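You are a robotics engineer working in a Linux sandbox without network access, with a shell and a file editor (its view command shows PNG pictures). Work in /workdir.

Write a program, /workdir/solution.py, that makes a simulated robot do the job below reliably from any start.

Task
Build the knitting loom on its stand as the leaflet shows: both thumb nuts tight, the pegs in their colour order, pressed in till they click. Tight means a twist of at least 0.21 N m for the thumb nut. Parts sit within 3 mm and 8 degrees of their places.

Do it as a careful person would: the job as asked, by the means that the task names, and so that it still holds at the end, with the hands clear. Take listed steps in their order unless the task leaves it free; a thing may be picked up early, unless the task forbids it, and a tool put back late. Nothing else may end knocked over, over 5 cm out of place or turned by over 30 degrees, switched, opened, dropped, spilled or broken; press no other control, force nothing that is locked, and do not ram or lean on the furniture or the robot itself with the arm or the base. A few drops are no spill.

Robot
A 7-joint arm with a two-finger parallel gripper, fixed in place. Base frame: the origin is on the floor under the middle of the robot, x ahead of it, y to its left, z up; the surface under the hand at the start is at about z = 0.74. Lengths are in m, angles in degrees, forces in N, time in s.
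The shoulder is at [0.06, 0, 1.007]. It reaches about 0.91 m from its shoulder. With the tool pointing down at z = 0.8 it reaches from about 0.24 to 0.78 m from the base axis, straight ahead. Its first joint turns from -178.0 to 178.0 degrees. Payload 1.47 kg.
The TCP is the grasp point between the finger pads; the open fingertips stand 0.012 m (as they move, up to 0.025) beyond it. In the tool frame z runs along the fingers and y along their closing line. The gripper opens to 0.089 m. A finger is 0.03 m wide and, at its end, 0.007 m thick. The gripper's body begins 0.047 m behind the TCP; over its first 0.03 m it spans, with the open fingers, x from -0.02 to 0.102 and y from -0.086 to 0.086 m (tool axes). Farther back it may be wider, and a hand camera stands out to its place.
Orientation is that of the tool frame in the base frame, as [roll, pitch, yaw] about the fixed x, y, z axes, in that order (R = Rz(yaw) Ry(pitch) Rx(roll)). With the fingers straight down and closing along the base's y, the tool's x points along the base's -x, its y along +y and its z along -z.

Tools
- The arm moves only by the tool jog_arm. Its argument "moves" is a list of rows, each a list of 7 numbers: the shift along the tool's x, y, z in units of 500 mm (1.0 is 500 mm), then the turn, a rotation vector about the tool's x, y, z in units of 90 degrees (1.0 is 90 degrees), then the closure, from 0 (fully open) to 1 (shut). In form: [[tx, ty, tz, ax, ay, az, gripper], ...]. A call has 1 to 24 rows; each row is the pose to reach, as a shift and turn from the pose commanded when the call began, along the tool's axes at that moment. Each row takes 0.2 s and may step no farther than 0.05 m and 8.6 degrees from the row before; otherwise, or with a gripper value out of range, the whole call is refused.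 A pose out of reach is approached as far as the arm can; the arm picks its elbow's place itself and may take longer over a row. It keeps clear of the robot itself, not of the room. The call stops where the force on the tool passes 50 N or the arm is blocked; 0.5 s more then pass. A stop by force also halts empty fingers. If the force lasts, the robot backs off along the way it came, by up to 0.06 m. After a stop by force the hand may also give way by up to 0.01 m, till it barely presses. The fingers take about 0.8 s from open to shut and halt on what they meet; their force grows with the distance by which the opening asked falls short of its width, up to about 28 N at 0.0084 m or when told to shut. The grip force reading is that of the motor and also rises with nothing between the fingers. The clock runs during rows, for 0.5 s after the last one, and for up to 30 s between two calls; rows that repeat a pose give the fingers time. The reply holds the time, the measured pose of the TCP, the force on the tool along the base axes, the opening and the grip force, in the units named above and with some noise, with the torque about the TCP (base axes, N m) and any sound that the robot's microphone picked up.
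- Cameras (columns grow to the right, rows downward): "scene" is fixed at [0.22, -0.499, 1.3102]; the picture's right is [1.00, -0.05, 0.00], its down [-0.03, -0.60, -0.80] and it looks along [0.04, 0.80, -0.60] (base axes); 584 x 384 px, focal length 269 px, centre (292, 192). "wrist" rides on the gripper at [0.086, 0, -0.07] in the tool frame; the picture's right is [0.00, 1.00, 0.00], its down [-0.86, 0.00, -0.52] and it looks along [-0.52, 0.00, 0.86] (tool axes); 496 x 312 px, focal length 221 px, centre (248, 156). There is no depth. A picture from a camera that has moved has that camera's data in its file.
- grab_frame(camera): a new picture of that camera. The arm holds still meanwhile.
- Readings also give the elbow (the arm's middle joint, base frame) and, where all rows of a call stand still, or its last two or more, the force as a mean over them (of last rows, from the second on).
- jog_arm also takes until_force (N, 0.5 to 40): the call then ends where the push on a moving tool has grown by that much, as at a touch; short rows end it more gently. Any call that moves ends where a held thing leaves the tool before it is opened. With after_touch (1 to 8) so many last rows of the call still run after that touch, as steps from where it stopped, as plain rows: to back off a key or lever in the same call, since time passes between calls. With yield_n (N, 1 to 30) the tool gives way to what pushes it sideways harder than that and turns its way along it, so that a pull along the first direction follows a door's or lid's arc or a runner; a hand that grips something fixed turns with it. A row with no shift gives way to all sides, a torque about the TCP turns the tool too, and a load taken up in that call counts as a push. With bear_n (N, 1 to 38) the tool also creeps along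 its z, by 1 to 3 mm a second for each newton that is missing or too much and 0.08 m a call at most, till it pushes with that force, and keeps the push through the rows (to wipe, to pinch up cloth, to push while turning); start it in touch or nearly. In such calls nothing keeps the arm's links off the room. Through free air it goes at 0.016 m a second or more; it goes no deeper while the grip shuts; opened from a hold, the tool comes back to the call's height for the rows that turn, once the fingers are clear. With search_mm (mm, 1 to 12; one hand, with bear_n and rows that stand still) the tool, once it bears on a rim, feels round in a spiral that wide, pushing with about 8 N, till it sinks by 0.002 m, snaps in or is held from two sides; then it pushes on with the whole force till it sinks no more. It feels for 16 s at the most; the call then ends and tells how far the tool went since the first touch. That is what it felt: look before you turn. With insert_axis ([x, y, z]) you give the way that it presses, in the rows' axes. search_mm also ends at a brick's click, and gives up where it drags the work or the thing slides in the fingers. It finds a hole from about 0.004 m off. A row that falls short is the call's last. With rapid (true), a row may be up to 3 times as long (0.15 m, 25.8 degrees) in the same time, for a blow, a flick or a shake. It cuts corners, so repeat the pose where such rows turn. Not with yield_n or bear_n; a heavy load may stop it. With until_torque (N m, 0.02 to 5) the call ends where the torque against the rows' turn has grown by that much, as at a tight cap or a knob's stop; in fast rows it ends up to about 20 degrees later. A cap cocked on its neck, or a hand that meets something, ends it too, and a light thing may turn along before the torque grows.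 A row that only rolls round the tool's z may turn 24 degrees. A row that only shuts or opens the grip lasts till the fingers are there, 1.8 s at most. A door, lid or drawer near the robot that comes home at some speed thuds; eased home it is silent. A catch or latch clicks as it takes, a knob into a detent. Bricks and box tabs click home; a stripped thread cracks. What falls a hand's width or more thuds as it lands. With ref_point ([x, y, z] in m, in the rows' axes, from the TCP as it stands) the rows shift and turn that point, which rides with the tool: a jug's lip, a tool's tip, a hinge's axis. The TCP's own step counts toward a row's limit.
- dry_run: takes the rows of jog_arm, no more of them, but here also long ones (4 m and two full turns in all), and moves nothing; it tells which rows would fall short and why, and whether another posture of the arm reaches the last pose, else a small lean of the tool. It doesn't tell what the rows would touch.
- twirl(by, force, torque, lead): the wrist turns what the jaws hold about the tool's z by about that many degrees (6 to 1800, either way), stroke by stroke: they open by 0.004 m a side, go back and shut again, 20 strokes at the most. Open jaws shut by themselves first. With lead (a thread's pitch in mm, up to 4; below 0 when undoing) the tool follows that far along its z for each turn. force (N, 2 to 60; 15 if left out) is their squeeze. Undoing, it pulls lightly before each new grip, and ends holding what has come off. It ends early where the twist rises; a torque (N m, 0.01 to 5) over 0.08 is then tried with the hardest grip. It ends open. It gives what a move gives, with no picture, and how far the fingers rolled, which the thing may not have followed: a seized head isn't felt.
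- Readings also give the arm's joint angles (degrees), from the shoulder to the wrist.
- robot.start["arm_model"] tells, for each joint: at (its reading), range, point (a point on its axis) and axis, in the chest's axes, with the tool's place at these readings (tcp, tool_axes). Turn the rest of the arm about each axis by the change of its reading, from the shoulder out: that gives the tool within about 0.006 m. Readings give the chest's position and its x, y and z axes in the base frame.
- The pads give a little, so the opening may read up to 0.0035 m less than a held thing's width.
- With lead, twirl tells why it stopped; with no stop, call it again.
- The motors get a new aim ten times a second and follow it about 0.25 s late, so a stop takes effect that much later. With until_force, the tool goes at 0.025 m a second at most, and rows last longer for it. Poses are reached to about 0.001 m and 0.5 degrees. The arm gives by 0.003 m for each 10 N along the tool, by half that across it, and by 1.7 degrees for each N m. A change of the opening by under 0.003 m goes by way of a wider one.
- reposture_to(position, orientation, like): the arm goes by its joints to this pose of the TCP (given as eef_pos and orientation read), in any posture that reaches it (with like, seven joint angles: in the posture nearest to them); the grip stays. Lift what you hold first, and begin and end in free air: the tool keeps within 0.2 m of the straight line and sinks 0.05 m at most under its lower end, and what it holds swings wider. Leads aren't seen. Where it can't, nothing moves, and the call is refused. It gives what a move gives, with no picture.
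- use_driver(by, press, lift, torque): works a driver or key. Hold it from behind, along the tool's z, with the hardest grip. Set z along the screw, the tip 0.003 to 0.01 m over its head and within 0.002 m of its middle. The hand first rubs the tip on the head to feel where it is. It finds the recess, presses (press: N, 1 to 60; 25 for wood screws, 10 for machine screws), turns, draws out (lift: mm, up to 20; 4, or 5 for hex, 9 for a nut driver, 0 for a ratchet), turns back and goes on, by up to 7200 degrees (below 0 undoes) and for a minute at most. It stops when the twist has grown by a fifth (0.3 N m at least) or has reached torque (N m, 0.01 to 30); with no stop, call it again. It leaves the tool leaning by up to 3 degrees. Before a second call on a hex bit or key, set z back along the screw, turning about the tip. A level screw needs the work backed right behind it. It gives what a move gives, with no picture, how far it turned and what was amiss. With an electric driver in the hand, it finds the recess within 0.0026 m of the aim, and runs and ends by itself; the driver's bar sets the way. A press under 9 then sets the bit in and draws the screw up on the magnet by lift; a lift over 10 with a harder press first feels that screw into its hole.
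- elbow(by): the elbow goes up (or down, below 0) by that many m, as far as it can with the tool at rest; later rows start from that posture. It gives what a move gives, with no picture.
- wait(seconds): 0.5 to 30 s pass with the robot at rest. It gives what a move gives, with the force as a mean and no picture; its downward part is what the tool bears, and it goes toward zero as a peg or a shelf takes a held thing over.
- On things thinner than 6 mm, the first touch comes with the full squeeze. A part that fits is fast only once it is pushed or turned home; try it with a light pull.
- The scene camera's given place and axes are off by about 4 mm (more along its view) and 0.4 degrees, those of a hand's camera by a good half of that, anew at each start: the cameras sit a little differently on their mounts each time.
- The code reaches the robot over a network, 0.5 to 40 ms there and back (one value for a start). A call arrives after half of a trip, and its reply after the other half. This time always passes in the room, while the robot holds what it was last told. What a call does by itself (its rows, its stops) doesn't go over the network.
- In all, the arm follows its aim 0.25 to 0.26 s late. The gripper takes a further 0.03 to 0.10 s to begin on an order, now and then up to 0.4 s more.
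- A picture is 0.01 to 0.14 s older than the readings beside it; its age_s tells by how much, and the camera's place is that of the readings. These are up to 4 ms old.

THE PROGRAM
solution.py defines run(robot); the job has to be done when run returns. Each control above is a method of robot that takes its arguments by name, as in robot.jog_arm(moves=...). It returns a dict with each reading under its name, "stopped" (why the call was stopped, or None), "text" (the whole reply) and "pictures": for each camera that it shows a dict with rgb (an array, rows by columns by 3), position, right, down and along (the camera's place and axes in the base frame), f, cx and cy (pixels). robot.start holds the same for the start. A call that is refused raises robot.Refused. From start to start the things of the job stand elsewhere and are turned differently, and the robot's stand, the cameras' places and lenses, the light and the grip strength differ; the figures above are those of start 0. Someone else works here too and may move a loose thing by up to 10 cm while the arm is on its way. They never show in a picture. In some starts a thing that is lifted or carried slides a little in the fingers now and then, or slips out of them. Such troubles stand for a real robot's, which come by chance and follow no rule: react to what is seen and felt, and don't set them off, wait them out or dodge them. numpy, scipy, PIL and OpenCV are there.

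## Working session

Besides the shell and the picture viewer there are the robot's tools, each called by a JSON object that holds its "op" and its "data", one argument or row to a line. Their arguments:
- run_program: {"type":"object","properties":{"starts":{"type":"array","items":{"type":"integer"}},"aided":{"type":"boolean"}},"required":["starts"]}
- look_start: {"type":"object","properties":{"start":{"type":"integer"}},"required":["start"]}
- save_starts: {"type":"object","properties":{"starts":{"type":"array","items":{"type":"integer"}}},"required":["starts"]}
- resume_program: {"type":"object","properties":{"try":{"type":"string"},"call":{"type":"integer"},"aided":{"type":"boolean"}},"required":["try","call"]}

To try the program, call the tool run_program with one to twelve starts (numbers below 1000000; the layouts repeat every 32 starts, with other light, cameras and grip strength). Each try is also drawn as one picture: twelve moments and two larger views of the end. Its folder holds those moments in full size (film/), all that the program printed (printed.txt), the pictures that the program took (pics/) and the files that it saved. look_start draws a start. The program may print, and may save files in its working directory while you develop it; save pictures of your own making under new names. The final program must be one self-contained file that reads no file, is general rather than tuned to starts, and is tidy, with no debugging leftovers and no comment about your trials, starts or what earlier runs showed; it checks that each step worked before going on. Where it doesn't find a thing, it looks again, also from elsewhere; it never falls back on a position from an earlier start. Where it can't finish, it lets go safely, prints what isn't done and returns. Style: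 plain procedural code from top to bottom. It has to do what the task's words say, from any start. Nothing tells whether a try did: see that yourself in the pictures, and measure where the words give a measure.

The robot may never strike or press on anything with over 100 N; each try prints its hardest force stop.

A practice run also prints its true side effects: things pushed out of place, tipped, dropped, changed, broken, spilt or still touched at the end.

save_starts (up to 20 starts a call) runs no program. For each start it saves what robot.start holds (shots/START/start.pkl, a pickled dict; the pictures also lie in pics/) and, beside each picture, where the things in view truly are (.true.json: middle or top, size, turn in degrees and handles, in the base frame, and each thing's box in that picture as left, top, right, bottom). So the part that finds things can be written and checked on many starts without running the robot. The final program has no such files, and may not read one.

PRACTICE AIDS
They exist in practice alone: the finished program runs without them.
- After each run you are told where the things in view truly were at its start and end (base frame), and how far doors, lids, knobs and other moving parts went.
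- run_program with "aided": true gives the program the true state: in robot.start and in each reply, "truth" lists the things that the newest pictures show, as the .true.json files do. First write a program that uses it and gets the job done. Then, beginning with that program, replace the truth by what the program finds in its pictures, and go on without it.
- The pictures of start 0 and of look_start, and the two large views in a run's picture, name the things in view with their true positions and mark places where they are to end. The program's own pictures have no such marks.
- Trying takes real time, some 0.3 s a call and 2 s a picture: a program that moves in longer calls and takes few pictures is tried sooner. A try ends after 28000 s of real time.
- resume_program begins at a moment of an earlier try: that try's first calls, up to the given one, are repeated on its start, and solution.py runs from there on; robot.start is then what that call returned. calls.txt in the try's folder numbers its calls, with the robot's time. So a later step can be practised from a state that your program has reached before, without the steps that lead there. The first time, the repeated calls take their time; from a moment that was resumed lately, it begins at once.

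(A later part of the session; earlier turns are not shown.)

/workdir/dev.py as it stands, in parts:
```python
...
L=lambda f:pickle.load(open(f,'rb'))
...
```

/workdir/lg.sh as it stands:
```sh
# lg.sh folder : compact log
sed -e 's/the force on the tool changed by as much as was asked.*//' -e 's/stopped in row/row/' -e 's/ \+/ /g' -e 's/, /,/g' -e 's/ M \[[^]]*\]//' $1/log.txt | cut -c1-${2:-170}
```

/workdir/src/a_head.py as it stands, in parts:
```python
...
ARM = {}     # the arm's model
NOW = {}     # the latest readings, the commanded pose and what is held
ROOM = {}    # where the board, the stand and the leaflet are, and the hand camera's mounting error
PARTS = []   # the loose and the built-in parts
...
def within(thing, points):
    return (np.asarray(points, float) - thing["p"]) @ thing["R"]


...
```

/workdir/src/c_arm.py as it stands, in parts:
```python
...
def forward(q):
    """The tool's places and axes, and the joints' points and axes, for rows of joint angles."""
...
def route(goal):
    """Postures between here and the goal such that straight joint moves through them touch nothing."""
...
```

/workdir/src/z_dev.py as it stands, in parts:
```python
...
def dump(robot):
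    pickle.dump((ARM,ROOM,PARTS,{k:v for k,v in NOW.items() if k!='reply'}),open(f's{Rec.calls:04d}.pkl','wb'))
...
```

{"op": "run_program", "data": {
  "starts": [169,194,195,200,201,207,208,209,210,211,212,213],
  "aided": true
}}

```text
start 169: the program ran to its end; ended at 1122 s after 535 calls; force stops 0; side effects: none; picture: runs/035_start169/film.png
truly, at the start (base frame, m): loom ring middle [0.283, 0.527, 0.755], turned 43.0 degrees; wooden sleeve middle [0.296, 0.367, 0.776], turned -121.0 degrees; wooden sleeve middle [0.805, 0.088, 0.767], turned -101.0 degrees; thumb nut middle [0.341, 0.207, 0.747], turned -59.0 degrees; thumb nut middle [0.391, 0.258, 0.756], turned 162.0 degrees; pink loom peg middle [0.583, 0.168, 0.755], turned -15.0 degrees; teal loom peg middle [0.47, 0.086, 0.763], turned -134.0 degrees; yellow loom peg middle [0.477, 0.039, 0.763], turned -152.0 degrees; pink loom peg middle [0.374, 0.165, 0.763], turned -33.0 degrees; teal loom peg middle [0.824, 0.167, 0.763], turned -81.0 degrees; yellow loom peg middle [0.504, -0.002, 0.763], turned 111.0 degrees; pink loom peg middle [0.687, 0.296, 0.763], turned -18.0 degrees; teal loom peg middle [0.619, 0.375, 0.763], turned 102.0 degrees; yellow loom peg middle [0.56, -0.003, 0.763], turned -108.0 degrees; pink loom peg middle [0.629, -0.027, 0.763], turned -92.0 degrees; teal loom peg middle [0.667, -0.043, 0.763], turned -47.0 degrees
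truly, at the end (base frame, m): loom ring middle [0.522, 0.316, 0.829], turned -45.0 degrees; wooden sleeve middle [0.447, 0.391, 0.794], turned -135.0 degrees; thumb nut middle [0.596, 0.243, 0.843], turned -109.0 degrees; thumb nut middle [0.447, 0.391, 0.843], turned 133.0 degrees; pink loom peg middle [0.549, 0.364, 0.848], turned 26.0 degrees; teal loom peg middle [0.467, 0.316, 0.848], turned -75.0 degrees; yellow loom peg middle [0.475, 0.289, 0.848], turned -32.0 degrees; pink loom peg middle [0.474, 0.344, 0.849], turned -18.0 degrees; teal loom peg middle [0.522, 0.372, 0.849], turned -75.0 degrees; yellow loom peg middle [0.55, 0.269, 0.849], turned 140.0 degrees; pink loom peg middle [0.495, 0.269, 0.849], turned 10.0 degrees; teal loom peg middle [0.523, 0.261, 0.849], turned 101.0 degrees; yellow loom peg middle [0.495, 0.364, 0.849], turned -77.0 degrees; pink loom peg middle [0.57, 0.289, 0.849], turned -63.0 degrees; teal loom peg middle [0.577, 0.317, 0.849], turned 28.0 degrees; yellow loom peg middle [0.57, 0.344, 0.849], turned 101.0 degrees
The loom is built.

start 194: the program ran to its end; ended at 1562 s after 909 calls; force stops 0; side effects: loom teal peg on the floor; picture: runs/035_start194/film.png
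truly, at the start (base frame, m): loom ring middle [0.231, 0.429, 0.756], turned 146.0 degrees; wooden sleeve middle [0.458, 0.118, 0.776], turned 100.0 degrees; wooden sleeve middle [0.475, 0.03, 0.776], turned -122.0 degrees; thumb nut middle [0.34, 0.107, 0.747], turned -9.0 degrees; thumb nut middle [0.247, 0.201, 0.747], turned -23.0 degrees; pink loom peg middle [0.395, 0.207, 0.755], turned 86.0 degrees; teal loom peg middle [0.745, 0.034, 0.746], turned 134.0 degrees; yellow loom peg middle [0.391, 0.057, 0.763], turned -136.0 degrees; pink loom peg middle [0.626, -0.078, 0.763], turned -99.0 degrees; teal loom peg middle [0.606, 0.17, 0.755], turned 39.0 degrees; yellow loom peg middle [0.672, 0.266, 0.763], turned -14.0 degrees; pink loom peg middle [0.649, -0.017, 0.763], turned 172.0 degrees; teal loom peg middle [0.58, 0.05, 0.755], turned 40.0 degrees; yellow loom peg middle [0.613, 0.322, 0.763], turned -78.0 degrees; pink loom peg middle [0.687, 0.198, 0.755], turned 56.0 degrees; teal loom peg middle [0.763, 0.204, 0.763], turned -114.0 degrees
truly, at the end (base frame, m): loom ring middle [0.488, 0.281, 0.829], turned 135.0 degrees; wooden sleeve middle [0.413, 0.356, 0.794], turned 129.0 degrees; thumb nut middle [0.414, 0.356, 0.843], turned -3.0 degrees; thumb nut middle [0.562, 0.207, 0.843], turned -78.0 degrees; pink loom peg middle [0.516, 0.329, 0.848], turned -119.0 degrees; teal loom peg middle [0.488, 0.226, 0.848], turned -75.0 degrees; pink loom peg middle [0.536, 0.254, 0.849], turned -52.0 degrees; yellow loom peg middle [0.672, 0.266, 0.763], turned -14.0 degrees; pink loom peg middle [0.46, 0.234, 0.848], turned -157.0 degrees; teal loom peg middle [0.543, 0.281, 0.848], turned 38.0 degrees; yellow loom peg middle [0.613, 0.322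, 0.763], turned -78.0 degrees; pink loom peg middle [0.44, 0.309, 0.848], turned 28.0 degrees; teal loom peg middle [0.489, 0.337, 0.849], turned -99.0 degrees; yellow loom peg middle [0.709, 0.025, 0.763], turned 149.0 degrees; loom project board middle [0.451, 0.246, 0.751], turned -45.0 degrees; loom stand middle [0.488, 0.281, 0.801], turned -45.0 degrees
Mishap: the peg isn't in the grip
Stopped: a teal peg is nowhere to be found
Not done: 1 x teal peg.
Not done: 4 x yellow peg.

start 195: the program ran to its end; ended at 1525 s after 804 calls; force stops 0; side effects: none; picture: runs/035_start195/film.png
truly, at the start (base frame, m): loom ring middle [0.246, 0.593, 0.756], turned -173.0 degrees; wooden sleeve middle [0.319, 0.443, 0.776], turned -19.0 degrees; wooden sleeve middle [0.49, 0.103, 0.767], turned -175.0 degrees; thumb nut middle [0.352, 0.236, 0.747], turned 27.0 degrees; thumb nut middle [0.425, 0.26, 0.756], turned 22.0 degrees; pink loom peg middle [0.524, 0.182, 0.755], turned -133.0 degrees; teal loom peg middle [0.604, 0.049, 0.763], turned 130.0 degrees; yellow loom peg middle [0.498, 0.264, 0.755], turned -102.0 degrees; pink loom peg middle [0.647, 0.074, 0.763], turned 98.0 degrees; teal loom peg middle [0.605, 0.286, 0.774], turned 0.0 degrees; yellow loom peg middle [0.678, 0.343, 0.754], turned 122.0 degrees; pink loom peg middle [0.663, 0.127, 0.763], turned 158.0 degrees; teal loom peg middle [0.71, 0.205, 0.754], turned -137.0 degrees; yellow loom peg middle [0.538, 0.061, 0.746], turned -129.0 degrees; pink loom peg middle [0.587, 0.102, 0.754], turned 68.0 degrees; teal loom peg middle [0.426, 0.179, 0.763], turned -156.0 degrees
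truly, at the end (base frame, m): loom ring middle [0.485, 0.424, 0.829], turned 135.0 degrees; wooden sleeve middle [0.411, 0.498, 0.794], turned -145.0 degrees; thumb nut middle [0.412, 0.498, 0.843], turned 33.0 degrees; thumb nut middle [0.559, 0.349, 0.843], turned 12.0 degrees; pink loom peg middle [0.533, 0.397, 0.849], turned 137.0 degrees; teal loom peg middle [0.43, 0.425, 0.849], turned -155.0 degrees; yellow loom peg middle [0.512, 0.376, 0.848], turned -151.0 degrees; pink loom peg middle [0.438, 0.452, 0.849], turned 144.0 degrees; teal loom peg middle [0.485, 0.369, 0.849], turned -86.0 degrees; yellow loom peg middle [0.533, 0.452, 0.848], turned -165.0 degrees; pink loom peg middle [0.458, 0.377, 0.849], turned -146.0 degrees; teal loom peg middle [0.486, 0.479, 0.849], turned 57.0 degrees; yellow loom peg middle [0.438, 0.397, 0.849], turned 168.0 degrees; pink loom peg middle [0.513, 0.472, 0.848], turned 45.0 degrees; teal loom peg middle [0.54, 0.424, 0.849], turned -104.0 degrees; yellow loom peg middle [0.458, 0.472, 0.848], turned 31.0 degrees
Mishap: a part is no longer where it was
Mishap: a part is no longer where it was
Mishap: a part is no longer where it was
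Mishap: a part is no longer where it was
Mishap: a part is no longer where it was
Mishap: the peg doesn't click in
Mishap: a part is no longer where it was
The loom is built.

start 200: the program ran to its end; ended at 1216 s after 609 calls; force stops 0; side effects: none; picture: runs/035_start200/film.png
truly, at the start (base frame, m): loom ring middle [0.271, 0.517, 0.755], turned 24.0 degrees; wooden sleeve middle [0.39, 0.273, 0.776], turned 86.0 degrees; wooden sleeve middle [0.535, 0.125, 0.776], turned -112.0 degrees; thumb nut middle [0.4, 0.184, 0.747], turned -20.0 degrees; thumb nut middle [0.489, 0.102, 0.747], turned 90.0 degrees; pink loom peg middle [0.557, 0.197, 0.755], turned 85.0 degrees; teal loom peg middle [0.459, 0.135, 0.763], turned 92.0 degrees; yellow loom peg middle [0.689, 0.059, 0.755], turned 156.0 degrees; pink loom peg middle [0.79, 0.093, 0.763], turned -153.0 degrees; teal loom peg middle [0.696, -0.014, 0.763], turned 146.0 degrees; yellow loom peg middle [0.554, 0.054, 0.763], turned -44.0 degrees; pink loom peg middle [0.763, 0.114, 0.763], turned -55.0 degrees; teal loom peg middle [0.746, 0.029, 0.763], turned 116.0 degrees; yellow loom peg middle [0.616, 0.038, 0.755], turned -103.0 degrees; pink loom peg middle [0.763, 0.313, 0.763], turned 149.0 degrees; teal loom peg middle [0.782, 0.147, 0.754], turned 26.0 degrees
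truly, at the end (base frame, m): loom ring middle [0.558, 0.354, 0.829], turned -45.0 degrees; thumb nut middle [0.483, 0.428, 0.843], turned -29.0 degrees; thumb nut middle [0.631, 0.279, 0.843], turned 141.0 degrees; pink loom peg middle [0.51, 0.381, 0.848], turned 136.0 degrees; teal loom peg middle [0.503, 0.354, 0.848], turned 151.0 degrees; yellow loom peg middle [0.605, 0.381, 0.848], turned -152.0 degrees; pink loom peg middle [0.585, 0.401, 0.848], turned -123.0 degrees; teal loom peg middle [0.613, 0.354, 0.849], turned -138.0 degrees; yellow loom peg middle [0.586, 0.306, 0.849], turned -15.0 degrees; pink loom peg middle [0.606, 0.326, 0.848], turned 5.0 degrees; teal loom peg middle [0.558, 0.299, 0.849], turned 102.0 degrees; yellow loom peg middle [0.511, 0.326, 0.849], turned 126.0 degrees; pink loom peg middle [0.53, 0.306, 0.849], turned 150.0 degrees; teal loom peg middle [0.558, 0.409, 0.849], turned 120.0 degrees; yellow loom peg middle [0.53, 0.401, 0.848], turned -108.0 degrees; loom stand middle [0.557, 0.354, 0.801], turned -45.0 degrees
The loom is built.

start 201: the program ran to its end; ended at 1119 s after 525 calls; force stops 0; side effects: none; picture: runs/035_start201/film.png
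truly, at the start (base frame, m): loom ring middle [0.283, 0.527, 0.755], turned 43.0 degrees; wooden sleeve middle [0.296, 0.367, 0.776], turned -121.0 degrees; wooden sleeve middle [0.805, 0.088, 0.767], turned -101.0 degrees; thumb nut middle [0.341, 0.207, 0.747], turned -59.0 degrees; thumb nut middle [0.391, 0.258, 0.756], turned 162.0 degrees; pink loom peg middle [0.583, 0.168, 0.755], turned -15.0 degrees; teal loom peg middle [0.47, 0.086, 0.763], turned -134.0 degrees; yellow loom peg middle [0.477, 0.039, 0.763], turned -152.0 degrees; pink loom peg middle [0.374, 0.165, 0.763], turned -33.0 degrees; teal loom peg middle [0.824, 0.167, 0.763], turned -81.0 degrees; yellow loom peg middle [0.504, -0.002, 0.763], turned 111.0 degrees; pink loom peg middle [0.687, 0.296, 0.763], turned -18.0 degrees; teal loom peg middle [0.619, 0.375, 0.763], turned 102.0 degrees; yellow loom peg middle [0.56, -0.003, 0.763], turned -108.0 degrees; pink loom peg middle [0.629, -0.027, 0.763], turned -92.0 degrees; teal loom peg middle [0.667, -0.043, 0.763], turned -47.0 degrees
truly, at the end (base frame, m): loom ring middle [0.522, 0.317, 0.829], turned -45.0 degrees; wooden sleeve middle [0.448, 0.391, 0.794], turned -135.0 degrees; thumb nut middle [0.596, 0.243, 0.843], turned -109.0 degrees; thumb nut middle [0.448, 0.391, 0.843], turned 111.0 degrees; pink loom peg middle [0.55, 0.364, 0.849], turned 11.0 degrees; teal loom peg middle [0.467, 0.317, 0.848], turned -75.0 degrees; yellow loom peg middle [0.475, 0.289, 0.848], turned -32.0 degrees; pink loom peg middle [0.475, 0.344, 0.849], turned -17.0 degrees; teal loom peg middle [0.523, 0.372, 0.849], turned -68.0 degrees; yellow loom peg middle [0.495, 0.365, 0.849], turned 129.0 degrees; pink loom peg middle [0.495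, 0.269, 0.849], turned 11.0 degrees; teal loom peg middle [0.522, 0.262, 0.848], turned 102.0 degrees; yellow loom peg middle [0.55, 0.269, 0.848], turned -77.0 degrees; pink loom peg middle [0.57, 0.289, 0.849], turned -63.0 degrees; teal loom peg middle [0.577, 0.317, 0.849], turned 28.0 degrees; yellow loom peg middle [0.57, 0.344, 0.848], turned 101.0 degrees
The loom is built.

start 207: the program ran to its end; ended at 1587 s after 865 calls; force stops 0; side effects: none; picture: runs/035_start207/film.png
truly, at the start (base frame, m): loom ring middle [0.182, 0.534, 0.756], turned 34.0 degrees; wooden sleeve middle [0.545, 0.384, 0.767], turned -29.0 degrees; wooden sleeve middle [0.225, 0.221, 0.767], turned -72.0 degrees; thumb nut middle [0.295, 0.234, 0.756], turned -122.0 degrees; thumb nut middle [0.361, 0.157, 0.756], turned -75.0 degrees; pink loom peg middle [0.703, 0.222, 0.763], turned -37.0 degrees; teal loom peg middle [0.546, 0.055, 0.763], turned -104.0 degrees; pink loom peg middle [0.145, 0.334, 0.763], turned -165.0 degrees; teal loom peg middle [0.651, 0.299, 0.763], turned -38.0 degrees; pink loom peg middle [0.381, 0.231, 0.755], turned -69.0 degrees; teal loom peg middle [0.27, 0.302, 0.755], turned 164.0 degrees; yellow loom peg middle [0.41, 0.131, 0.755], turned -48.0 degrees; pink loom peg middle [0.491, 0.145, 0.755], turned -143.0 degrees; teal loom peg middle [0.449, 0.04, 0.763], turned 161.0 degrees; yellow loom peg middle [0.28, 0.187, 0.763], turned 128.0 degrees; loom stand middle [0.38, 0.387, 0.801], turned -45.0 degrees
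truly, at the end (base frame, m): loom ring middle [0.382, 0.388, 0.829], turned -45.0 degrees; wooden sleeve middle [0.307, 0.462, 0.794], turned 36.0 degrees; wooden sleeve middle [0.456, 0.315, 0.794], turned -86.0 degrees; thumb nut middle [0.307, 0.463, 0.843], turned -123.0 degrees; thumb nut middle [0.456, 0.314, 0.843], turned -86.0 degrees; pink loom peg middle [0.43, 0.361, 0.848], turned -6.0 degrees; teal loom peg middle [0.437, 0.388, 0.849], turned -27.0 degrees; yellow loom peg middle [0.41, 0.341, 0.849], turned -76.0 degrees; pink loom peg middle [0.355, 0.341, 0.849], turned 165.0 degrees; teal loom peg middle [0.327, 0.388, 0.849], turned 6.0 degrees; yellow loom peg middle [0.429, 0.416, 0.848], turned 157.0 degrees; pink loom peg middle [0.334, 0.416, 0.848], turned 34.0 degrees; teal loom peg middle [0.382, 0.443, 0.849], turned 46.0 degrees; yellow loom peg middle [0.335, 0.361, 0.849], turned 54.0 degrees; pink loom peg middle [0.409, 0.437, 0.849], turned 140.0 degrees; teal loom peg middle [0.382, 0.333, 0.848], turned 145.0 degrees
Mishap: the nut isn't in the grip
Mishap: the nut isn't in the grip
Mishap: a peg isn't where it was put
The loom is built.

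start 208: the program ran to its end; ended at 1343 s after 671 calls; force stops 0; side effects: none; picture: runs/035_start208/film.png
truly, at the start (base frame, m): loom ring middle [0.233, 0.434, 0.756], turned -118.0 degrees; wooden sleeve middle [0.457, 0.128, 0.776], turned 0.0 degrees; wooden sleeve middle [0.741, 0.204, 0.749], turned 136.0 degrees; thumb nut middle [0.393, 0.208, 0.756], turned 124.0 degrees; thumb nut middle [0.532, 0.098, 0.756], turned 3.0 degrees; pink loom peg middle [0.722, 0.092, 0.755], turned 112.0 degrees; teal loom peg middle [0.347, 0.091, 0.763], turned -39.0 degrees; yellow loom peg middle [0.593, -0.095, 0.763], turned -148.0 degrees; pink loom peg middle [0.362, 0.228, 0.755], turned -139.0 degrees; teal loom peg middle [0.53, -0.022, 0.754], turned -89.0 degrees; yellow loom peg middle [0.429, 0.066, 0.763], turned 68.0 degrees; pink loom peg middle [0.349, 0.139, 0.763], turned 155.0 degrees; teal loom peg middle [0.578, 0.344, 0.763], turned 122.0 degrees; yellow loom peg middle [0.647, 0.141, 0.755], turned -140.0 degrees; pink loom peg middle [0.761, 0.035, 0.763], turned -71.0 degrees; teal loom peg middle [0.467, 0.011, 0.763], turned -176.0 degrees
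truly, at the end (base frame, m): loom ring middle [0.486, 0.278, 0.829], turned 134.0 degrees; wooden sleeve middle [0.412, 0.353, 0.794], turned 21.0 degrees; wooden sleeve middle [0.559, 0.203, 0.794], turned 131.0 degrees; thumb nut middle [0.412, 0.353, 0.843], turned -49.0 degrees; thumb nut middle [0.56, 0.204, 0.843], turned -51.0 degrees; pink loom peg middle [0.514, 0.325, 0.848], turned -9.0 degrees; teal loom peg middle [0.487, 0.333, 0.848], turned -69.0 degrees; yellow loom peg middle [0.513, 0.23, 0.848], turned -102.0 degrees; pink loom peg middle [0.439, 0.306, 0.848], turned -85.0 degrees; teal loom peg middle [0.431, 0.279, 0.849], turned -150.0 degrees; yellow loom peg middle [0.459, 0.326, 0.848], turned 82.0 degrees; pink loom peg middle [0.534, 0.25, 0.849], turned 156.0 degrees; teal loom peg middle [0.541, 0.277, 0.848], turned -177.0 degrees; yellow loom peg middle [0.534, 0.305, 0.848], turned -10.0 degrees; pink loom peg middle [0.458, 0.231, 0.848], turned -43.0 degrees; teal loom peg middle [0.486, 0.223, 0.848], turned 168.0 degrees
Mishap: a part is no longer where it was
The loom is built.

start 209: the program ran to its end; ended at 1477 s after 718 calls; force stops 0; side effects: none; picture: runs/035_start209/film.png
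truly, at the start (base frame, m): loom ring middle [0.334, 0.564, 0.756], turned -125.0 degrees; wooden sleeve middle [0.371, 0.302, 0.776], turned -128.0 degrees; wooden sleeve middle [0.293, 0.31, 0.767], turned 56.0 degrees; thumb nut middle [0.455, 0.163, 0.747], turned 102.0 degrees; thumb nut middle [0.566, 0.081, 0.756], turned 29.0 degrees; pink loom peg middle [0.832, 0.24, 0.763], turned 107.0 degrees; teal loom peg middle [0.646, 0.207, 0.755], turned -177.0 degrees; yellow loom peg middle [0.776, 0.247, 0.755], turned -137.0 degrees; pink loom peg middle [0.321, 0.26, 0.763], turned 2.0 degrees; teal loom peg middle [0.567, 0.014, 0.763], turned -46.0 degrees; yellow loom peg middle [0.423, 0.245, 0.755], turned -82.0 degrees; pink loom peg middle [0.531, 0.151, 0.755], turned 33.0 degrees; teal loom peg middle [0.723, 0.066, 0.763], turned 76.0 degrees; yellow loom peg middle [0.493, 0.129, 0.763], turned 92.0 degrees; pink loom peg middle [0.628, 0.034, 0.755], turned 113.0 degrees; teal loom peg middle [0.757, 0.049, 0.763], turned 42.0 degrees
truly, at the end (base frame, m): loom ring middle [0.556, 0.351, 0.829], turned 136.0 degrees; wooden sleeve middle [0.481, 0.424, 0.794], turned -126.0 degrees; thumb nut middle [0.481, 0.424, 0.843], turned 77.0 degrees; thumb nut middle [0.633, 0.278, 0.843], turned 19.0 degrees; pink loom peg middle [0.53, 0.303, 0.849], turned 122.0 degrees; teal loom peg middle [0.555, 0.406, 0.849], turned 150.0 degrees; yellow loom peg middle [0.603, 0.38, 0.848], turned -29.0 degrees; pink loom peg middle [0.604, 0.324, 0.849], turned -15.0 degrees; teal loom peg middle [0.501, 0.35, 0.849], turned 29.0 degrees; yellow loom peg middle [0.527, 0.398, 0.848], turned 30.0 degrees; pink loom peg middle [0.508, 0.378, 0.849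], turned 137.0 degrees; teal loom peg middle [0.557, 0.296, 0.848], turned 61.0 degrees; yellow loom peg middle [0.585, 0.304, 0.848], turned 107.0 degrees; pink loom peg middle [0.583, 0.399, 0.848], turned 124.0 degrees; teal loom peg middle [0.611, 0.352, 0.849], turned 102.0 degrees; yellow loom peg middle [0.509, 0.323, 0.848], turned 121.0 degrees
Mishap: a part is no longer where it was
The loom is built.

start 210: the program ran to its end; ended at 1312 s after 652 calls; force stops 0; side effects: none; picture: runs/035_start210/film.png
truly, at the start (base frame, m): loom ring middle [0.297, 0.458, 0.756], turned -153.0 degrees; wooden sleeve middle [0.499, 0.098, 0.749], turned 137.0 degrees; wooden sleeve middle [0.735, -0.048, 0.767], turned 56.0 degrees; thumb nut middle [0.436, 0.217, 0.756], turned -135.0 degrees; thumb nut middle [0.534, 0.059, 0.747], turned -179.0 degrees; pink loom peg middle [0.759, 0.036, 0.763], turned -114.0 degrees; teal loom peg middle [0.647, 0.028, 0.755], turned -167.0 degrees; yellow loom peg middle [0.583, 0.177, 0.755], turned -94.0 degrees; pink loom peg middle [0.678, 0.009, 0.755], turned 66.0 degrees; teal loom peg middle [0.596, 0.033, 0.763], turned -110.0 degrees; yellow loom peg middle [0.582, 0.123, 0.755], turned -5.0 degrees; pink loom peg middle [0.774, 0.089, 0.755], turned -122.0 degrees; teal loom peg middle [0.668, -0.048, 0.763], turned 7.0 degrees; yellow loom peg middle [0.872, 0.083, 0.763], turned 103.0 degrees; pink loom peg middle [0.851, 0.235, 0.763], turned -161.0 degrees; teal loom peg middle [0.814, 0.262, 0.763], turned -54.0 degrees
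truly, at the end (base frame, m): loom ring middle [0.592, 0.318, 0.829], turned 135.0 degrees; wooden sleeve middle [0.519, 0.392, 0.794], turned 114.0 degrees; thumb nut middle [0.667, 0.243, 0.843], turned -165.0 degrees; thumb nut middle [0.518, 0.392, 0.843], turned 179.0 degrees; pink loom peg middle [0.565, 0.27, 0.849], turned -99.0 degrees; teal loom peg middle [0.592, 0.263, 0.848], turned 179.0 degrees; yellow loom peg middle [0.62, 0.271, 0.848], turned -138.0 degrees; pink loom peg middle [0.64, 0.291, 0.849], turned 118.0 degrees; teal loom peg middle [0.648, 0.318, 0.849], turned -47.0 degrees; yellow loom peg middle [0.565, 0.366, 0.848], turned 30.0 degrees; pink loom peg middle [0.545, 0.345, 0.848], turned -5.0 degrees; teal loom peg middle [0.538, 0.318, 0.849], turned 80.0 degrees; yellow loom peg middle [0.545, 0.291, 0.849], turned 134.0 degrees; pink loom peg middle [0.62, 0.366, 0.849], turned -160.0 degrees; teal loom peg middle [0.593, 0.373, 0.849], turned -41.0 degrees; yellow loom peg middle [0.64, 0.346, 0.848], turned -14.0 degrees
The loom is built.

start 211: the program ran to its end; ended at 1259 s after 655 calls; force stops 0; side effects: none; picture: runs/035_start211/film.png
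truly, at the start (base frame, m): loom ring middle [0.24, 0.647, 0.754], turned -73.0 degrees; wooden sleeve middle [0.513, 0.296, 0.776], turned -55.0 degrees; wooden sleeve middle [0.352, 0.482, 0.776], turned 62.0 degrees; thumb nut middle [0.288, 0.395, 0.747], turned 51.0 degrees; thumb nut middle [0.583, 0.166, 0.756], turned 50.0 degrees; pink loom peg middle [0.791, 0.322, 0.763], turned -28.0 degrees; teal loom peg middle [0.408, 0.38, 0.755], turned -151.0 degrees; yellow loom peg middle [0.815, 0.257, 0.763], turned -90.0 degrees; pink loom peg middle [0.532, 0.267, 0.755], turned 32.0 degrees; teal loom peg middle [0.624, 0.333, 0.755], turned 143.0 degrees; yellow loom peg middle [0.816, 0.355, 0.746], turned 112.0 degrees; pink loom peg middle [0.721, 0.187, 0.763], turned 174.0 degrees; teal loom peg middle [0.516, 0.199, 0.755], turned 149.0 degrees; yellow loom peg middle [0.381, 0.315, 0.746], turned 48.0 degrees; pink loom peg middle [0.779, 0.267, 0.763], turned -45.0 degrees; teal loom peg middle [0.409, 0.236, 0.763], turned 30.0 degrees
truly, at the end (base frame, m): loom ring middle [0.523, 0.46, 0.829], turned -45.0 degrees; wooden sleeve middle [0.447, 0.534, 0.794], turned -25.0 degrees; wooden sleeve middle [0.596, 0.386, 0.794], turned 32.0 degrees; thumb nut middle [0.448, 0.534, 0.843], turned 41.0 degrees; thumb nut middle [0.596, 0.385, 0.843], turned 11.0 degrees; pink loom peg middle [0.571, 0.432, 0.849], turned -5.0 degrees; teal loom peg middle [0.523, 0.405, 0.848], turned -119.0 degrees; yellow loom peg middle [0.475, 0.433, 0.849], turned -75.0 degrees; pink loom peg middle [0.475, 0.487, 0.848], turned -96.0 degrees; teal loom peg middle [0.578, 0.46, 0.848], turned -55.0 degrees; yellow loom peg middle [0.496, 0.508, 0.848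], turned 170.0 degrees; pink loom peg middle [0.495, 0.412, 0.848], turned -157.0 degrees; teal loom peg middle [0.523, 0.515, 0.849], turned 39.0 degrees; yellow loom peg middle [0.571, 0.487, 0.848], turned 77.0 degrees; pink loom peg middle [0.551, 0.507, 0.849], turned -30.0 degrees; teal loom peg middle [0.468, 0.46, 0.849], turned 75.0 degrees
The loom is built.

start 212: the program ran to its end; ended at 1384 s after 699 calls; force stops 0; side effects: none; picture: runs/035_start212/film.png
truly, at the start (base frame, m): loom ring middle [0.262, 0.59, 0.756], turned -59.0 degrees; wooden sleeve middle [0.226, 0.354, 0.776], turned -27.0 degrees; wooden sleeve middle [0.339, 0.353, 0.776], turned -25.0 degrees; thumb nut middle [0.411, 0.276, 0.756], turned -124.0 degrees; thumb nut middle [0.32, 0.194, 0.747], turned 24.0 degrees; pink loom peg middle [0.544, 0.07, 0.755], turned 70.0 degrees; teal loom peg middle [0.66, 0.189, 0.755], turned -125.0 degrees; yellow loom peg middle [0.744, 0.311, 0.746], turned -45.0 degrees; pink loom peg middle [0.351, 0.274, 0.755], turned -68.0 degrees; teal loom peg middle [0.762, 0.215, 0.763], turned 42.0 degrees; yellow loom peg middle [0.487, 0.137, 0.755], turned -100.0 degrees; pink loom peg middle [0.616, 0.38, 0.763], turned 96.0 degrees; yellow loom peg middle [0.678, 0.162, 0.763], turned 130.0 degrees; pink loom peg middle [0.581, 0.03, 0.763], turned 168.0 degrees; teal loom peg middle [0.506, 0.047, 0.763], turned -89.0 degrees; yellow loom peg middle [0.445, 0.218, 0.755], turned -164.0 degrees
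truly, at the end (base frame, m): loom ring middle [0.452, 0.388, 0.829], turned -45.0 degrees; wooden sleeve middle [0.525, 0.313, 0.794], turned -58.0 degrees; wooden sleeve middle [0.378, 0.462, 0.794], turned -8.0 degrees; thumb nut middle [0.378, 0.462, 0.843], turned 31.0 degrees; thumb nut middle [0.525, 0.312, 0.843], turned -3.0 degrees; pink loom peg middle [0.5, 0.36, 0.849], turned -153.0 degrees; teal loom peg middle [0.452, 0.333, 0.848], turned 9.0 degrees; yellow loom peg middle [0.425, 0.436, 0.848], turned -15.0 degrees; pink loom peg middle [0.48, 0.435, 0.849], turned 137.0 degrees; teal loom peg middle [0.453, 0.443, 0.849], turned 56.0 degrees; yellow loom peg middle [0.405, 0.361, 0.849], turned 136.0 degrees; pink loom peg middle [0.405, 0.416, 0.848], turned 155.0 degrees; teal loom peg middle [0.507, 0.387, 0.848], turned -108.0 degrees; yellow loom peg middle [0.479, 0.34, 0.849], turned 145.0 degrees; pink loom peg middle [0.424, 0.34, 0.848], turned -147.0 degrees; teal loom peg middle [0.397, 0.388, 0.85], turned -14.0 degrees
Mishap: the peg isn't in the grip
The loom is built.

start 213: the program ran to its end; ended at 1396 s after 684 calls; force stops 0; side effects: none; picture: runs/035_start213/film.png
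truly, at the start (base frame, m): loom ring middle [0.242, 0.522, 0.756], turned -126.0 degrees; wooden sleeve middle [0.304, 0.243, 0.767], turned 167.0 degrees; wooden sleeve middle [0.609, -0.036, 0.767], turned -162.0 degrees; thumb nut middle [0.281, 0.292, 0.756], turned 45.0 degrees; thumb nut middle [0.48, 0.118, 0.756], turned -67.0 degrees; pink loom peg middle [0.769, 0.217, 0.763], turned -78.0 degrees; teal loom peg middle [0.53, 0.064, 0.755], turned 130.0 degrees; yellow loom peg middle [0.645, 0.014, 0.763], turned -42.0 degrees; pink loom peg middle [0.389, 0.288, 0.755], turned -179.0 degrees; yellow loom peg middle [0.57, 0.202, 0.755], turned 102.0 degrees; pink loom peg middle [0.675, 0.049, 0.763], turned 6.0 degrees; teal loom peg middle [0.503, 0.047, 0.763], turned -60.0 degrees; yellow loom peg middle [0.753, 0.271, 0.763], turned -49.0 degrees; pink loom peg middle [0.666, 0.185, 0.755], turned -140.0 degrees; teal loom peg middle [0.627, 0.361, 0.763], turned -85.0 degrees; yellow loom peg middle [0.551, 0.013, 0.763], turned 81.0 degrees
truly, at the end (base frame, m): loom ring middle [0.487, 0.352, 0.829], turned 135.0 degrees; wooden sleeve middle [0.412, 0.426, 0.794], turned 159.0 degrees; thumb nut middle [0.412, 0.426, 0.843], turned -3.0 degrees; thumb nut middle [0.561, 0.277, 0.843], turned -76.0 degrees; pink loom peg middle [0.515, 0.399, 0.849], turned -49.0 degrees; teal loom peg middle [0.487, 0.297, 0.848], turned -118.0 degrees; yellow loom peg middle [0.515, 0.304, 0.849], turned -12.0 degrees; pink loom peg middle [0.535, 0.324, 0.849], turned 122.0 degrees; teal loom peg middle [0.487, 0.407, 0.849], turned -125.0 degrees; yellow loom peg middle [0.535, 0.38, 0.848], turned -123.0 degrees; pink loom peg middle [0.44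, 0.379, 0.849], turned 49.0 degrees; teal loom peg middle [0.432, 0.352, 0.848], turned -1.0 degrees; yellow loom peg middle [0.44, 0.324, 0.848], turned -34.0 degrees; pink loom peg middle [0.46, 0.304, 0.848], turned 74.0 degrees; teal loom peg middle [0.542, 0.352, 0.849], turned -101.0 degrees; yellow loom peg middle [0.46, 0.399, 0.848], turned 109.0 degrees
The loom is built.
```

```bash
cd /workdir && sh lg.sh runs/035_start194 200 | grep -n -B14 -A8 TROUBLE | cut -c1-200
```

```text
162-882s c378 a64 confirm tpeg(-0.259,0.011,0.015 t87 az154) [-0.33 -0.18 -0. ] 0.08 0.89 0.95
163-886s c381 a64 at [-0.5 0. -0.4] F [-0.2,-0.1,0.6] w 24.2
164-888s c382 a64 shut [-0.6 0. -0.3] F [0.5,-0.2,-0.3] w 13.9
165-895s c387 a65 held (0.86 0.87 0.93) [-0.55 0.01 0.79] 0.44
166-895s c387 a65 hover stand 1.95 0.99 0.09
167-895s c387 a65 ring 4 [-0.03 -0.1 0.1 ] -0.02
168-897s c388 a65 over [0.1 0.1 0.3] F [0.4,-0.6,-0.2] w 13.9
169-901s c389 a65 down [ 0.6 0.1 -8.1] d=5.0 F [-0.9,0.6,1.5] w 13.9 row 12: 
170-904s c390 a65 press d=-0.6 F [-2.0,-0.4,13.6] w 13.9 heard: snap
171-906s c392 a65 open F [1.5,0.7,-0.3] w 21.5
172-907s c393 a65 MOVE tpeg(0.165,0.056,0.016 t84 az175) lean -135 w 14 open 24 -> tpeg(-0.420,-0.090,0.007 t90 az132) rest 349 real 1395
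173-922s c398 a66 confirm tpeg(0.165,0.056,0.016 t84 az175) [ 0.36 -0.21 -0. ] 0.32 0.88 0.89
174-927s c401 a66 at [-0.2 -0.2 0.2] F [0.4,0.6,-0.4] w 23.8
175-928s c402 a66 shut [-0.1 -0.3 0.3] F [-0.2,-0.2,0.7] w 13.9
176:940s c408 a67 TROUBLE the peg isn't in the grip
177-949s c417 a68 refused [112. 7. -0. 143. -83. 52. 134.] [119. 14. -7. 141. -87. 50. 134.]
178-953s c421 a68 jogged [0. 0. 0.1] F [0.9,0.4,0.6] w 0.2
179-953s c421 a68 [112. 14. 0. 141. -87. 52. 134.]
180-954s c423 a69 search 0 2 16
181-970s c441 a75 search 1 8 16
182-1033s c501 a93 search 2 18 16
183-1081s c537 a103 search 3 28 16
184-1094s c546 a105 search 0 2 16
```

```bash
cd /workdir && sh lg.sh runs/035_start195 170 | grep -B2 -A2 TROUBLE | cut -c1-170
```

```text
920s c428 a66 MOVE tpeg(0.182,0.039,0.033 t0 az-81) lean 0 w 14 open 24 -> tpeg(0.039,0.010,0.110 t0 az-6) built 68 real 1446
925s c433 a67 confirm tpeg(0.182,0.039,0.033 t0 az-81) [-2.74 -1.49 0. ] 0.00 0.81 0.95
925s c433 a67 TROUBLE a part is no longer where it was
942s c446 a71 search 0 4 17
942s c446 a71 MOVE tpeg(0.188,0.036,0.046 t9 az-115) lean 0 w 14 open 24 -> tpeg(0.039,0.010,0.110 t0 az-6) built 68 real 1480
952s c450 a72 confirm tpeg(0.188,0.036,0.046 t9 az-115) [4.26 5.63 0. ] 0.37 0.65 0.77
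952s c450 a72 TROUBLE a part is no longer where it was
969s c463 a76 search 0 4 17
969s c463 a76 MOVE tpeg(0.182,0.038,0.033 t0 az-89) lean 0 w 14 open 24 -> tpeg(0.039,0.010,0.110 t0 az-6) built 69 real 1516
979s c467 a77 confirm tpeg(0.182,0.038,0.033 t0 az-89) [-3.12 -1.15 0. ] 0.00 0.81 0.95
979s c467 a77 TROUBLE a part is no longer where it was
996s c480 a81 search 0 4 17
996s c480 a81 MOVE tpeg(0.188,0.036,0.045 t9 az-118) lean 0 w 14 open 24 -> tpeg(0.039,0.010,0.110 t0 az-6) built 69 real 1556
1006s c484 a82 confirm tpeg(0.188,0.036,0.045 t9 az-118) [ 3.93 5.45 -0. ] 0.49 0.64 0.78
1006s c484 a82 TROUBLE a part is no longer where it was
1023s c497 a86 search 0 4 17
1023s c497 a86 MOVE tpeg(0.188,0.036,0.046 t8 az-115) lean 0 w 14 open 24 -> tpeg(0.039,0.010,0.110 t0 az-6) built 68 real 1598
1033s c501 a87 confirm tpeg(0.188,0.036,0.046 t8 az-115) [ 4.12 5.6 -0. ] 0.59 0.64 0.76
1033s c501 a87 TROUBLE a part is no longer where it was
1050s c514 a91 search 0 4 17
1050s c514 a91 MOVE tpeg(0.193,0.033,0.041 t42 az161) lean 15 w 14 open 24 -> tpeg(0.039,0.010,0.110 t0 az-6) built 122 real 1637
--
1112s c555 a96 thumb [ 1.2 0.4 -14.9] F [-0.8,0.6,0.1] w 0.1
1114s c556 a96 thumb [ 0.4 0.2 -19.6] F [0.2,-1.1,-0.3] w 0.1
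1115s c557 a96 TROUBLE the peg doesn't click in
1115s c557 a96 MOVE tpeg(0.039,0.010,0.109 t0 az-5) lean 0 w 14 open 24 -> tpeg(-0.038,0.089,0.109 t0 az-5) built 73 real 1711
1120s c561 a97 confirm tpeg(0.039,0.010,0.109 t0 az-5) [ 5.5 -1.77 -0. ] 0.00 0.50 0.68
1120s c561 a97 TROUBLE a part is no longer where it was
1126s c568 a99 search 0 2 17
1126s c568 a99 MOVE tpeg(0.314,0.054,0.015 t84 az178) lean 70 w 14 open 24 -> tpeg(-0.038,0.089,0.109 t0 az-5) built 180 real 1730
```

```bash
cd /workdir && sh lg.sh runs/035_start195 170 | sed -n '/1050s c514 a91 MOVE/,/1126s/p' | cut -c1-170; cat t24.py; python3 t24.py runs/035_start195 1 3 67 68 69 70 71 72
```

```text
1050s c514 a91 MOVE tpeg(0.193,0.033,0.041 t42 az161) lean 15 w 14 open 24 -> tpeg(0.039,0.010,0.110 t0 az-6) built 122 real 1637
1064s c519 a92 confirm tpeg(0.193,0.033,0.041 t42 az161) [ 0.56 0.65 -0. ] 1.90 0.64 0.54
1070s c523 a92 at [-0.2 -0.3 -0.5] F [-0.3,-0.5,-0.1] w 24.0
1072s c524 a92 shut [-0.2 -0.3 -0.5] F [-0.6,-0.2,0.1] w 14.0
1078s c529 a93 held (0.46 0.51 0.94) [-5.47 0.81 1.74] 3.51
1078s c529 a93 hover stand 0.51 0.98 0.26
1078s c529 a93 ring 5 [-0.04 0.27 -0.04] -0.00
1082s c533 a93 over [ 0.1 0.1 -0.1] F [0.0,0.4,0.4] w 14.0
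1085s c534 a93 down [ 0.6 -0.4 -12.2] d=9.2 F [1.0,0.0,-0.9] w 14.0
1087s c535 a93 press d=-4.9 F [-1.1,-0.6,2.5] w 14.0
1088s c536 a93 open F [0.0,0.4,0.4] w 21.5
1096s c543 a95 stand [0.06 0.18 0. ] 0.02 0.98 0.79
1096s c543 a95 ring 8 [-0.13 -0.37 -0.06] -0.04
1101s c547 a96 come over 0 0.57 0.95
1109s c553 a96 thumb [ 1.8 0.6 -5.2] F [1.0,-0.1,-0.1] w 0.1
1110s c554 a96 thumb [ 0.9 0.3 -9.9] F [0.1,0.2,0.5] w 0.1
1112s c555 a96 thumb [ 1.2 0.4 -14.9] F [-0.8,0.6,0.1] w 0.1
1114s c556 a96 thumb [ 0.4 0.2 -19.6] F [0.2,-1.1,-0.3] w 0.1
1115s c557 a96 TROUBLE the peg doesn't click in
1115s c557 a96 MOVE tpeg(0.039,0.010,0.109 t0 az-5) lean 0 w 14 open 24 -> tpeg(-0.038,0.089,0.109 t0 az-5) built 73 real 1711
1120s c561 a97 confirm tpeg(0.039,0.010,0.109 t0 az-5) [ 5.5 -1.77 -0. ] 0.00 0.50 0.68
1120s c561 a97 TROUBLE a part is no longer where it was
1126s c568 a99 search 0 2 17
# t24.py folder scale cols a.. : tiles pictures
from dev import *
f=sys.argv[1]; ims=[]
for a in sys.argv[4:]:
    im=bgr(L(f'{f}/a{int(a):02d}.pkl')['c']['rgb']); cv2.putText(im,a,(4,16),0,.6,(0,0,255),2); ims.append(im)
tile(ims,int(sys.argv[3]),s=float(sys.argv[2]))
```

View /workdir/v/a.png

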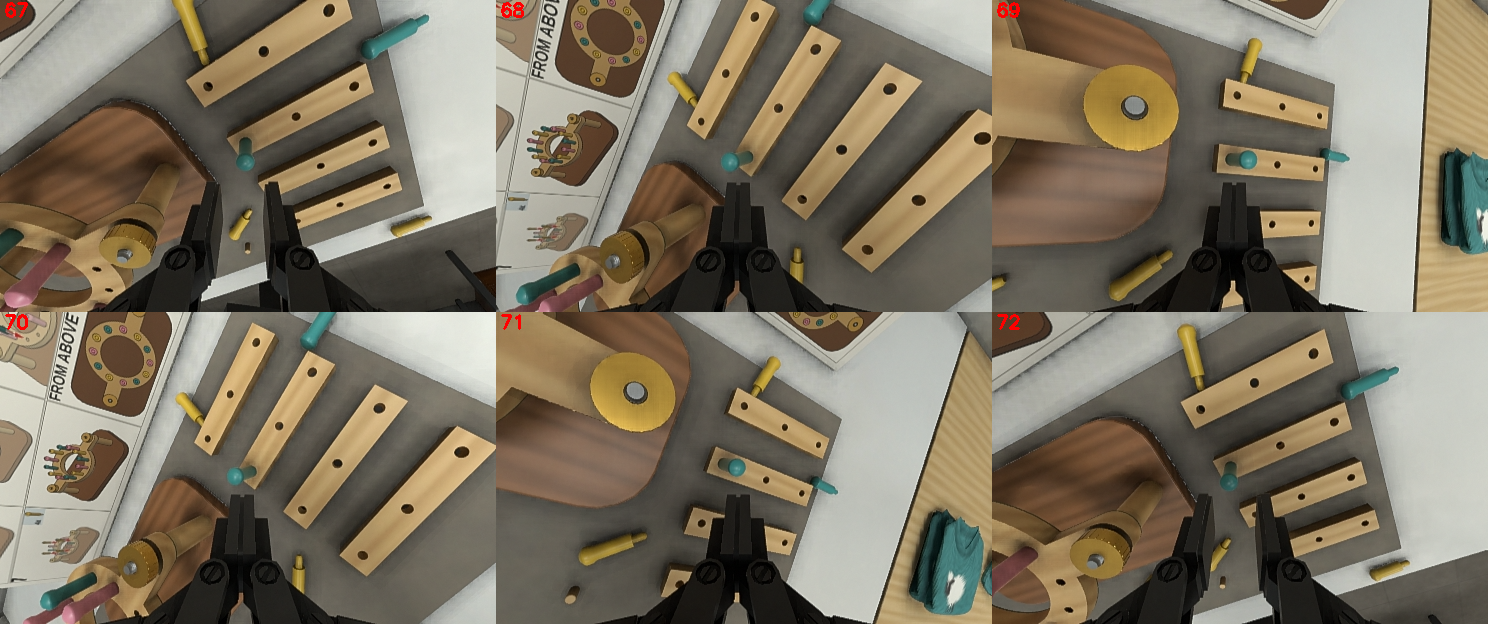

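```bash
cd /workdir && export OMP_NUM_THREADS=1 && sed -n 400,412p runs/035_start194/calls.txt; cat > t34.py <<'E'
from dev import *
f='runs/035_start194'; S=L(f+'/s0393.pkl'); ARM.update(S[0]); ROOM.update(S[1]); PARTS[:]=S[2]; NOW.update(S[3])
a=L(f+'/a66.pkl'); b=L(f+'/a67.pkl')
print(a['now']['q'],b['now']['q'],within(ROOM['board'],a['now']['p']),within(ROOM['board'],b['now']['p']),b['now']['opening'])
NOW.update(a['now']); NOW['held']=b['now']['held']; NOW['opening']=.014; PARTS[:]=b['parts']; NOW['held']['part']=min(PARTS,key=lambda p:np.linalg.norm(p['p']-NOW['held']['part']['p']))
st=route(b['now']['q']); q=a['now']['q']
for s in st:
    print(s.round()); print(within(ROOM['board'],forward(np.linspace(q,s,5))[0]).round(3)); q=s
print(within(ROOM['board'],np.zeros(3)))
for k in (66,67,68,69):
    print(k,[(t['name'],within(ROOM['board'],t['centre']).round(3)) for t in L(f+f'/a{k}.pkl')['truth'] if 'teal' in t['name']])
E
python3 t34.py; python3 t24.py runs/035_start194 1 2 66 67 68 69; ls runs/035_start194/film
```

```text
400 927.0 s jog_arm
401 928.4 s jog_arm
402 929.5 s jog_arm
403 932.4 s reposture_to
404 936.0 s reposture_to
405 938.6 s reposture_to
406 939.6 s wait
407 939.7 s grab_frame
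408 941.1 s jog_arm
409 941.8 s jog_arm
410 943.1 s jog_arm
411 945.0 s reposture_to
412 946.1 s wait
[  -0.3   53.8    3.9   65.8   35.5   95.5 -135.2] [ 85.1  15.5   1.3 154.9  -0.1 -35.5  -0.3] [0.1578 0.0563 0.1002] [-0.426  -0.0825  0.0913] 0.0002
[   4.   -5.    0.  105.    0.   65. -135.]
[[ 0.158  0.056  0.101]
 [ 0.187  0.037  0.159]
 [ 0.213  0.01   0.225]
 [ 0.231 -0.024  0.293]
 [ 0.239 -0.064  0.362]]
[ 86.  -5.   0. 105.   0.  65.  -0.]
[[ 0.239 -0.064  0.362]
 [ 0.081  0.031  0.362]
 [-0.101  0.064  0.362]
 [-0.283  0.031  0.362]
 [-0.442 -0.064  0.362]]
[ 85.  16.   1. 155.  -0. -36.  -0.]
[[-0.442 -0.064  0.362]
 [-0.47  -0.032  0.271]
 [-0.475 -0.027  0.19 ]
 [-0.459 -0.045  0.128]
 [-0.426 -0.083  0.091]]
[-0.1431 -0.493  -0.7396]
66 [('teal loom peg', array([0.041, 0.013, 0.108])), ('teal loom peg', array([0.165, 0.056, 0.015])), ('teal loom peg', array([ 0.231, -0.048,  0.015])), ('teal loom peg', array([-0.036,  0.091,  0.109]))]
67 [('teal loom peg', array([0.042, 0.012, 0.108])), ('teal loom peg', array([ 0.231, -0.048,  0.015])), ('teal loom peg', array([-0.036,  0.091,  0.109]))]
68 [('teal loom peg', array([0.042, 0.012, 0.108])), ('teal loom peg', array([ 0.231, -0.048,  0.015])), ('teal loom peg', array([-0.036,  0.091,  0.109]))]
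69 [('teal loom peg', array([0.042, 0.012, 0.108])), ('teal loom peg', array([-0.944,  0.079, -0.734])), ('teal loom peg', array([ 0.231, -0.048,  0.015])), ('teal loom peg', array([-0.036,  0.091,  0.109]))]
00_0s.png
01_35s.png
02_57s.png
03_130s.png
04_180s.png
05_225s.png
06_454s.png
07_648s.png
08_897s.png
09_1226s.png
10_1362s.png
11_1562s.png
```

View /workdir/v/a.png

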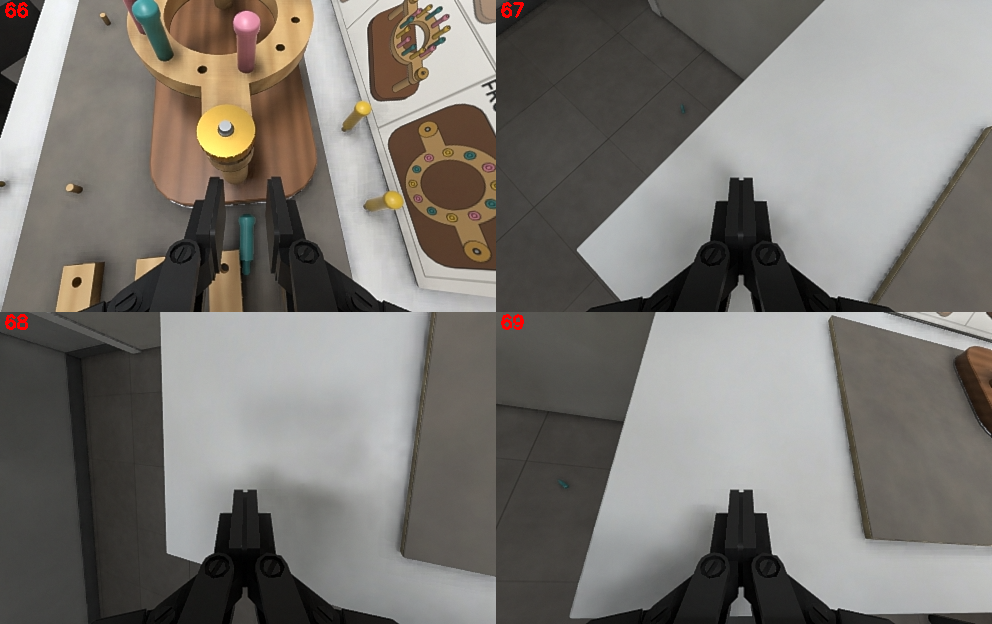

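```bash
cd /workdir && export OMP_NUM_THREADS=1 && cat > t35.py <<'E'
# carry routes of finished tries, recomputed with the present route()
from dev import *
import os
if not os.path.exists('tmp/carries.pkl'):
    C=[]
    for f in sorted(glob.glob('runs/035_start*')+glob.glob('runs/029_start*')):
        S=L(sorted(glob.glob(f+'/s0*.pkl'))[0]); prev=None
        for k in range(200):
            if not os.path.exists(f+f'/a{k:02d}.pkl'): break
            d=L(f+f'/a{k:02d}.pkl'); d.pop('c')
            if prev and d['now']['held'] and not prev['now']['held']: C.append((f[-3:],k,S[0],prev['now']['q'],d))
            prev=d
    pickle.dump(C,open('tmp/carries.pkl','wb'))
C=L('tmp/carries.pkl'); out=[]; t0=time.time()
for n,k,A,q,d in C[int(sys.argv[1])::int(sys.argv[2])]:
    ARM.update(A); ROOM.clear(); ROOM.update(d['room']); PARTS[:]=d['parts']; NOW.update(d['now']); NOW['q']=q; NOW['opening']=d['now']['held']['width']
    try: st=route(d['now']['q'])
    except Trouble: print(n,k,'no way'); continue
    S=np.array([q,*st]); P=within(ROOM['board'],forward(np.vstack([np.linspace(a,b,9) for a,b in zip(S,S[1:])]))[0])
    out.append((int(n),k,P[:,2].max(),np.abs(P[:,0]).max(),P[:,1].min(),P[:,1].min()-P[[0,-1],1].min(),len(st),np.linalg.norm(np.diff(P,axis=0),axis=1).sum()))
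o=np.array(out); print(len(o),'s each',(time.time()-t0)/len(o))
for j,name in enumerate(['zmax','umax','vmin','v extra','legs','length']): print(name,np.percentile(o[:,2+j],[1,5,25,50,75,90,95,99]).round(3))
print(o[np.argsort(-o[:,2])[:8]].round(2)); print(o[np.argsort(o[:,5])[:8]].round(2))
E
python3 t35.py 0 1
```

```text
478 s each 0.17312775546038
zmax [0.099 0.13  0.194 0.221 0.235 0.291 0.361 0.393]
umax [0.04  0.065 0.153 0.263 0.343 0.368 0.405 0.426]
vmin [-0.188 -0.175 -0.135 -0.092 -0.027  0.032  0.062  0.089]
v extra [-0.061 -0.006  0.     0.     0.     0.     0.     0.   ]
legs [1. 1. 1. 2. 2. 2. 2. 3.]
length [0.133 0.19  0.279 0.359 0.465 0.629 0.755 0.91 ]
[[208.    87.     0.47   0.28  -0.2   -0.17   2.     0.88]
 [195.   119.     0.42   0.26  -0.13  -0.05   3.     1.02]
 [173.    96.     0.4    0.17  -0.13  -0.09   2.     0.81]
 [211.    62.     0.39   0.06  -0.2   -0.13   2.     0.64]
 [172.    99.     0.39   0.36  -0.2   -0.1    2.     0.92]
 [200.    81.     0.39   0.26  -0.2   -0.12   2.     0.86]
 [190.    82.     0.39   0.25  -0.14  -0.02   2.     0.62]
 [188.    68.     0.36   0.3   -0.04   0.     2.     0.82]]
[[208.    87.     0.47   0.28  -0.2   -0.17   2.     0.88]
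 [211.    62.     0.39   0.06  -0.2   -0.13   2.     0.64]
 [200.    81.     0.39   0.26  -0.2   -0.12   2.     0.86]
 [172.    99.     0.39   0.36  -0.2   -0.1    2.     0.92]
 [173.    96.     0.4    0.17  -0.13  -0.09   2.     0.81]
 [195.   119.     0.42   0.26  -0.13  -0.05   3.     1.02]
 [208.    89.     0.3    0.26  -0.03  -0.05   2.     0.67]
 [195.    59.     0.24   0.24  -0.14  -0.04   2.     0.46]]
```

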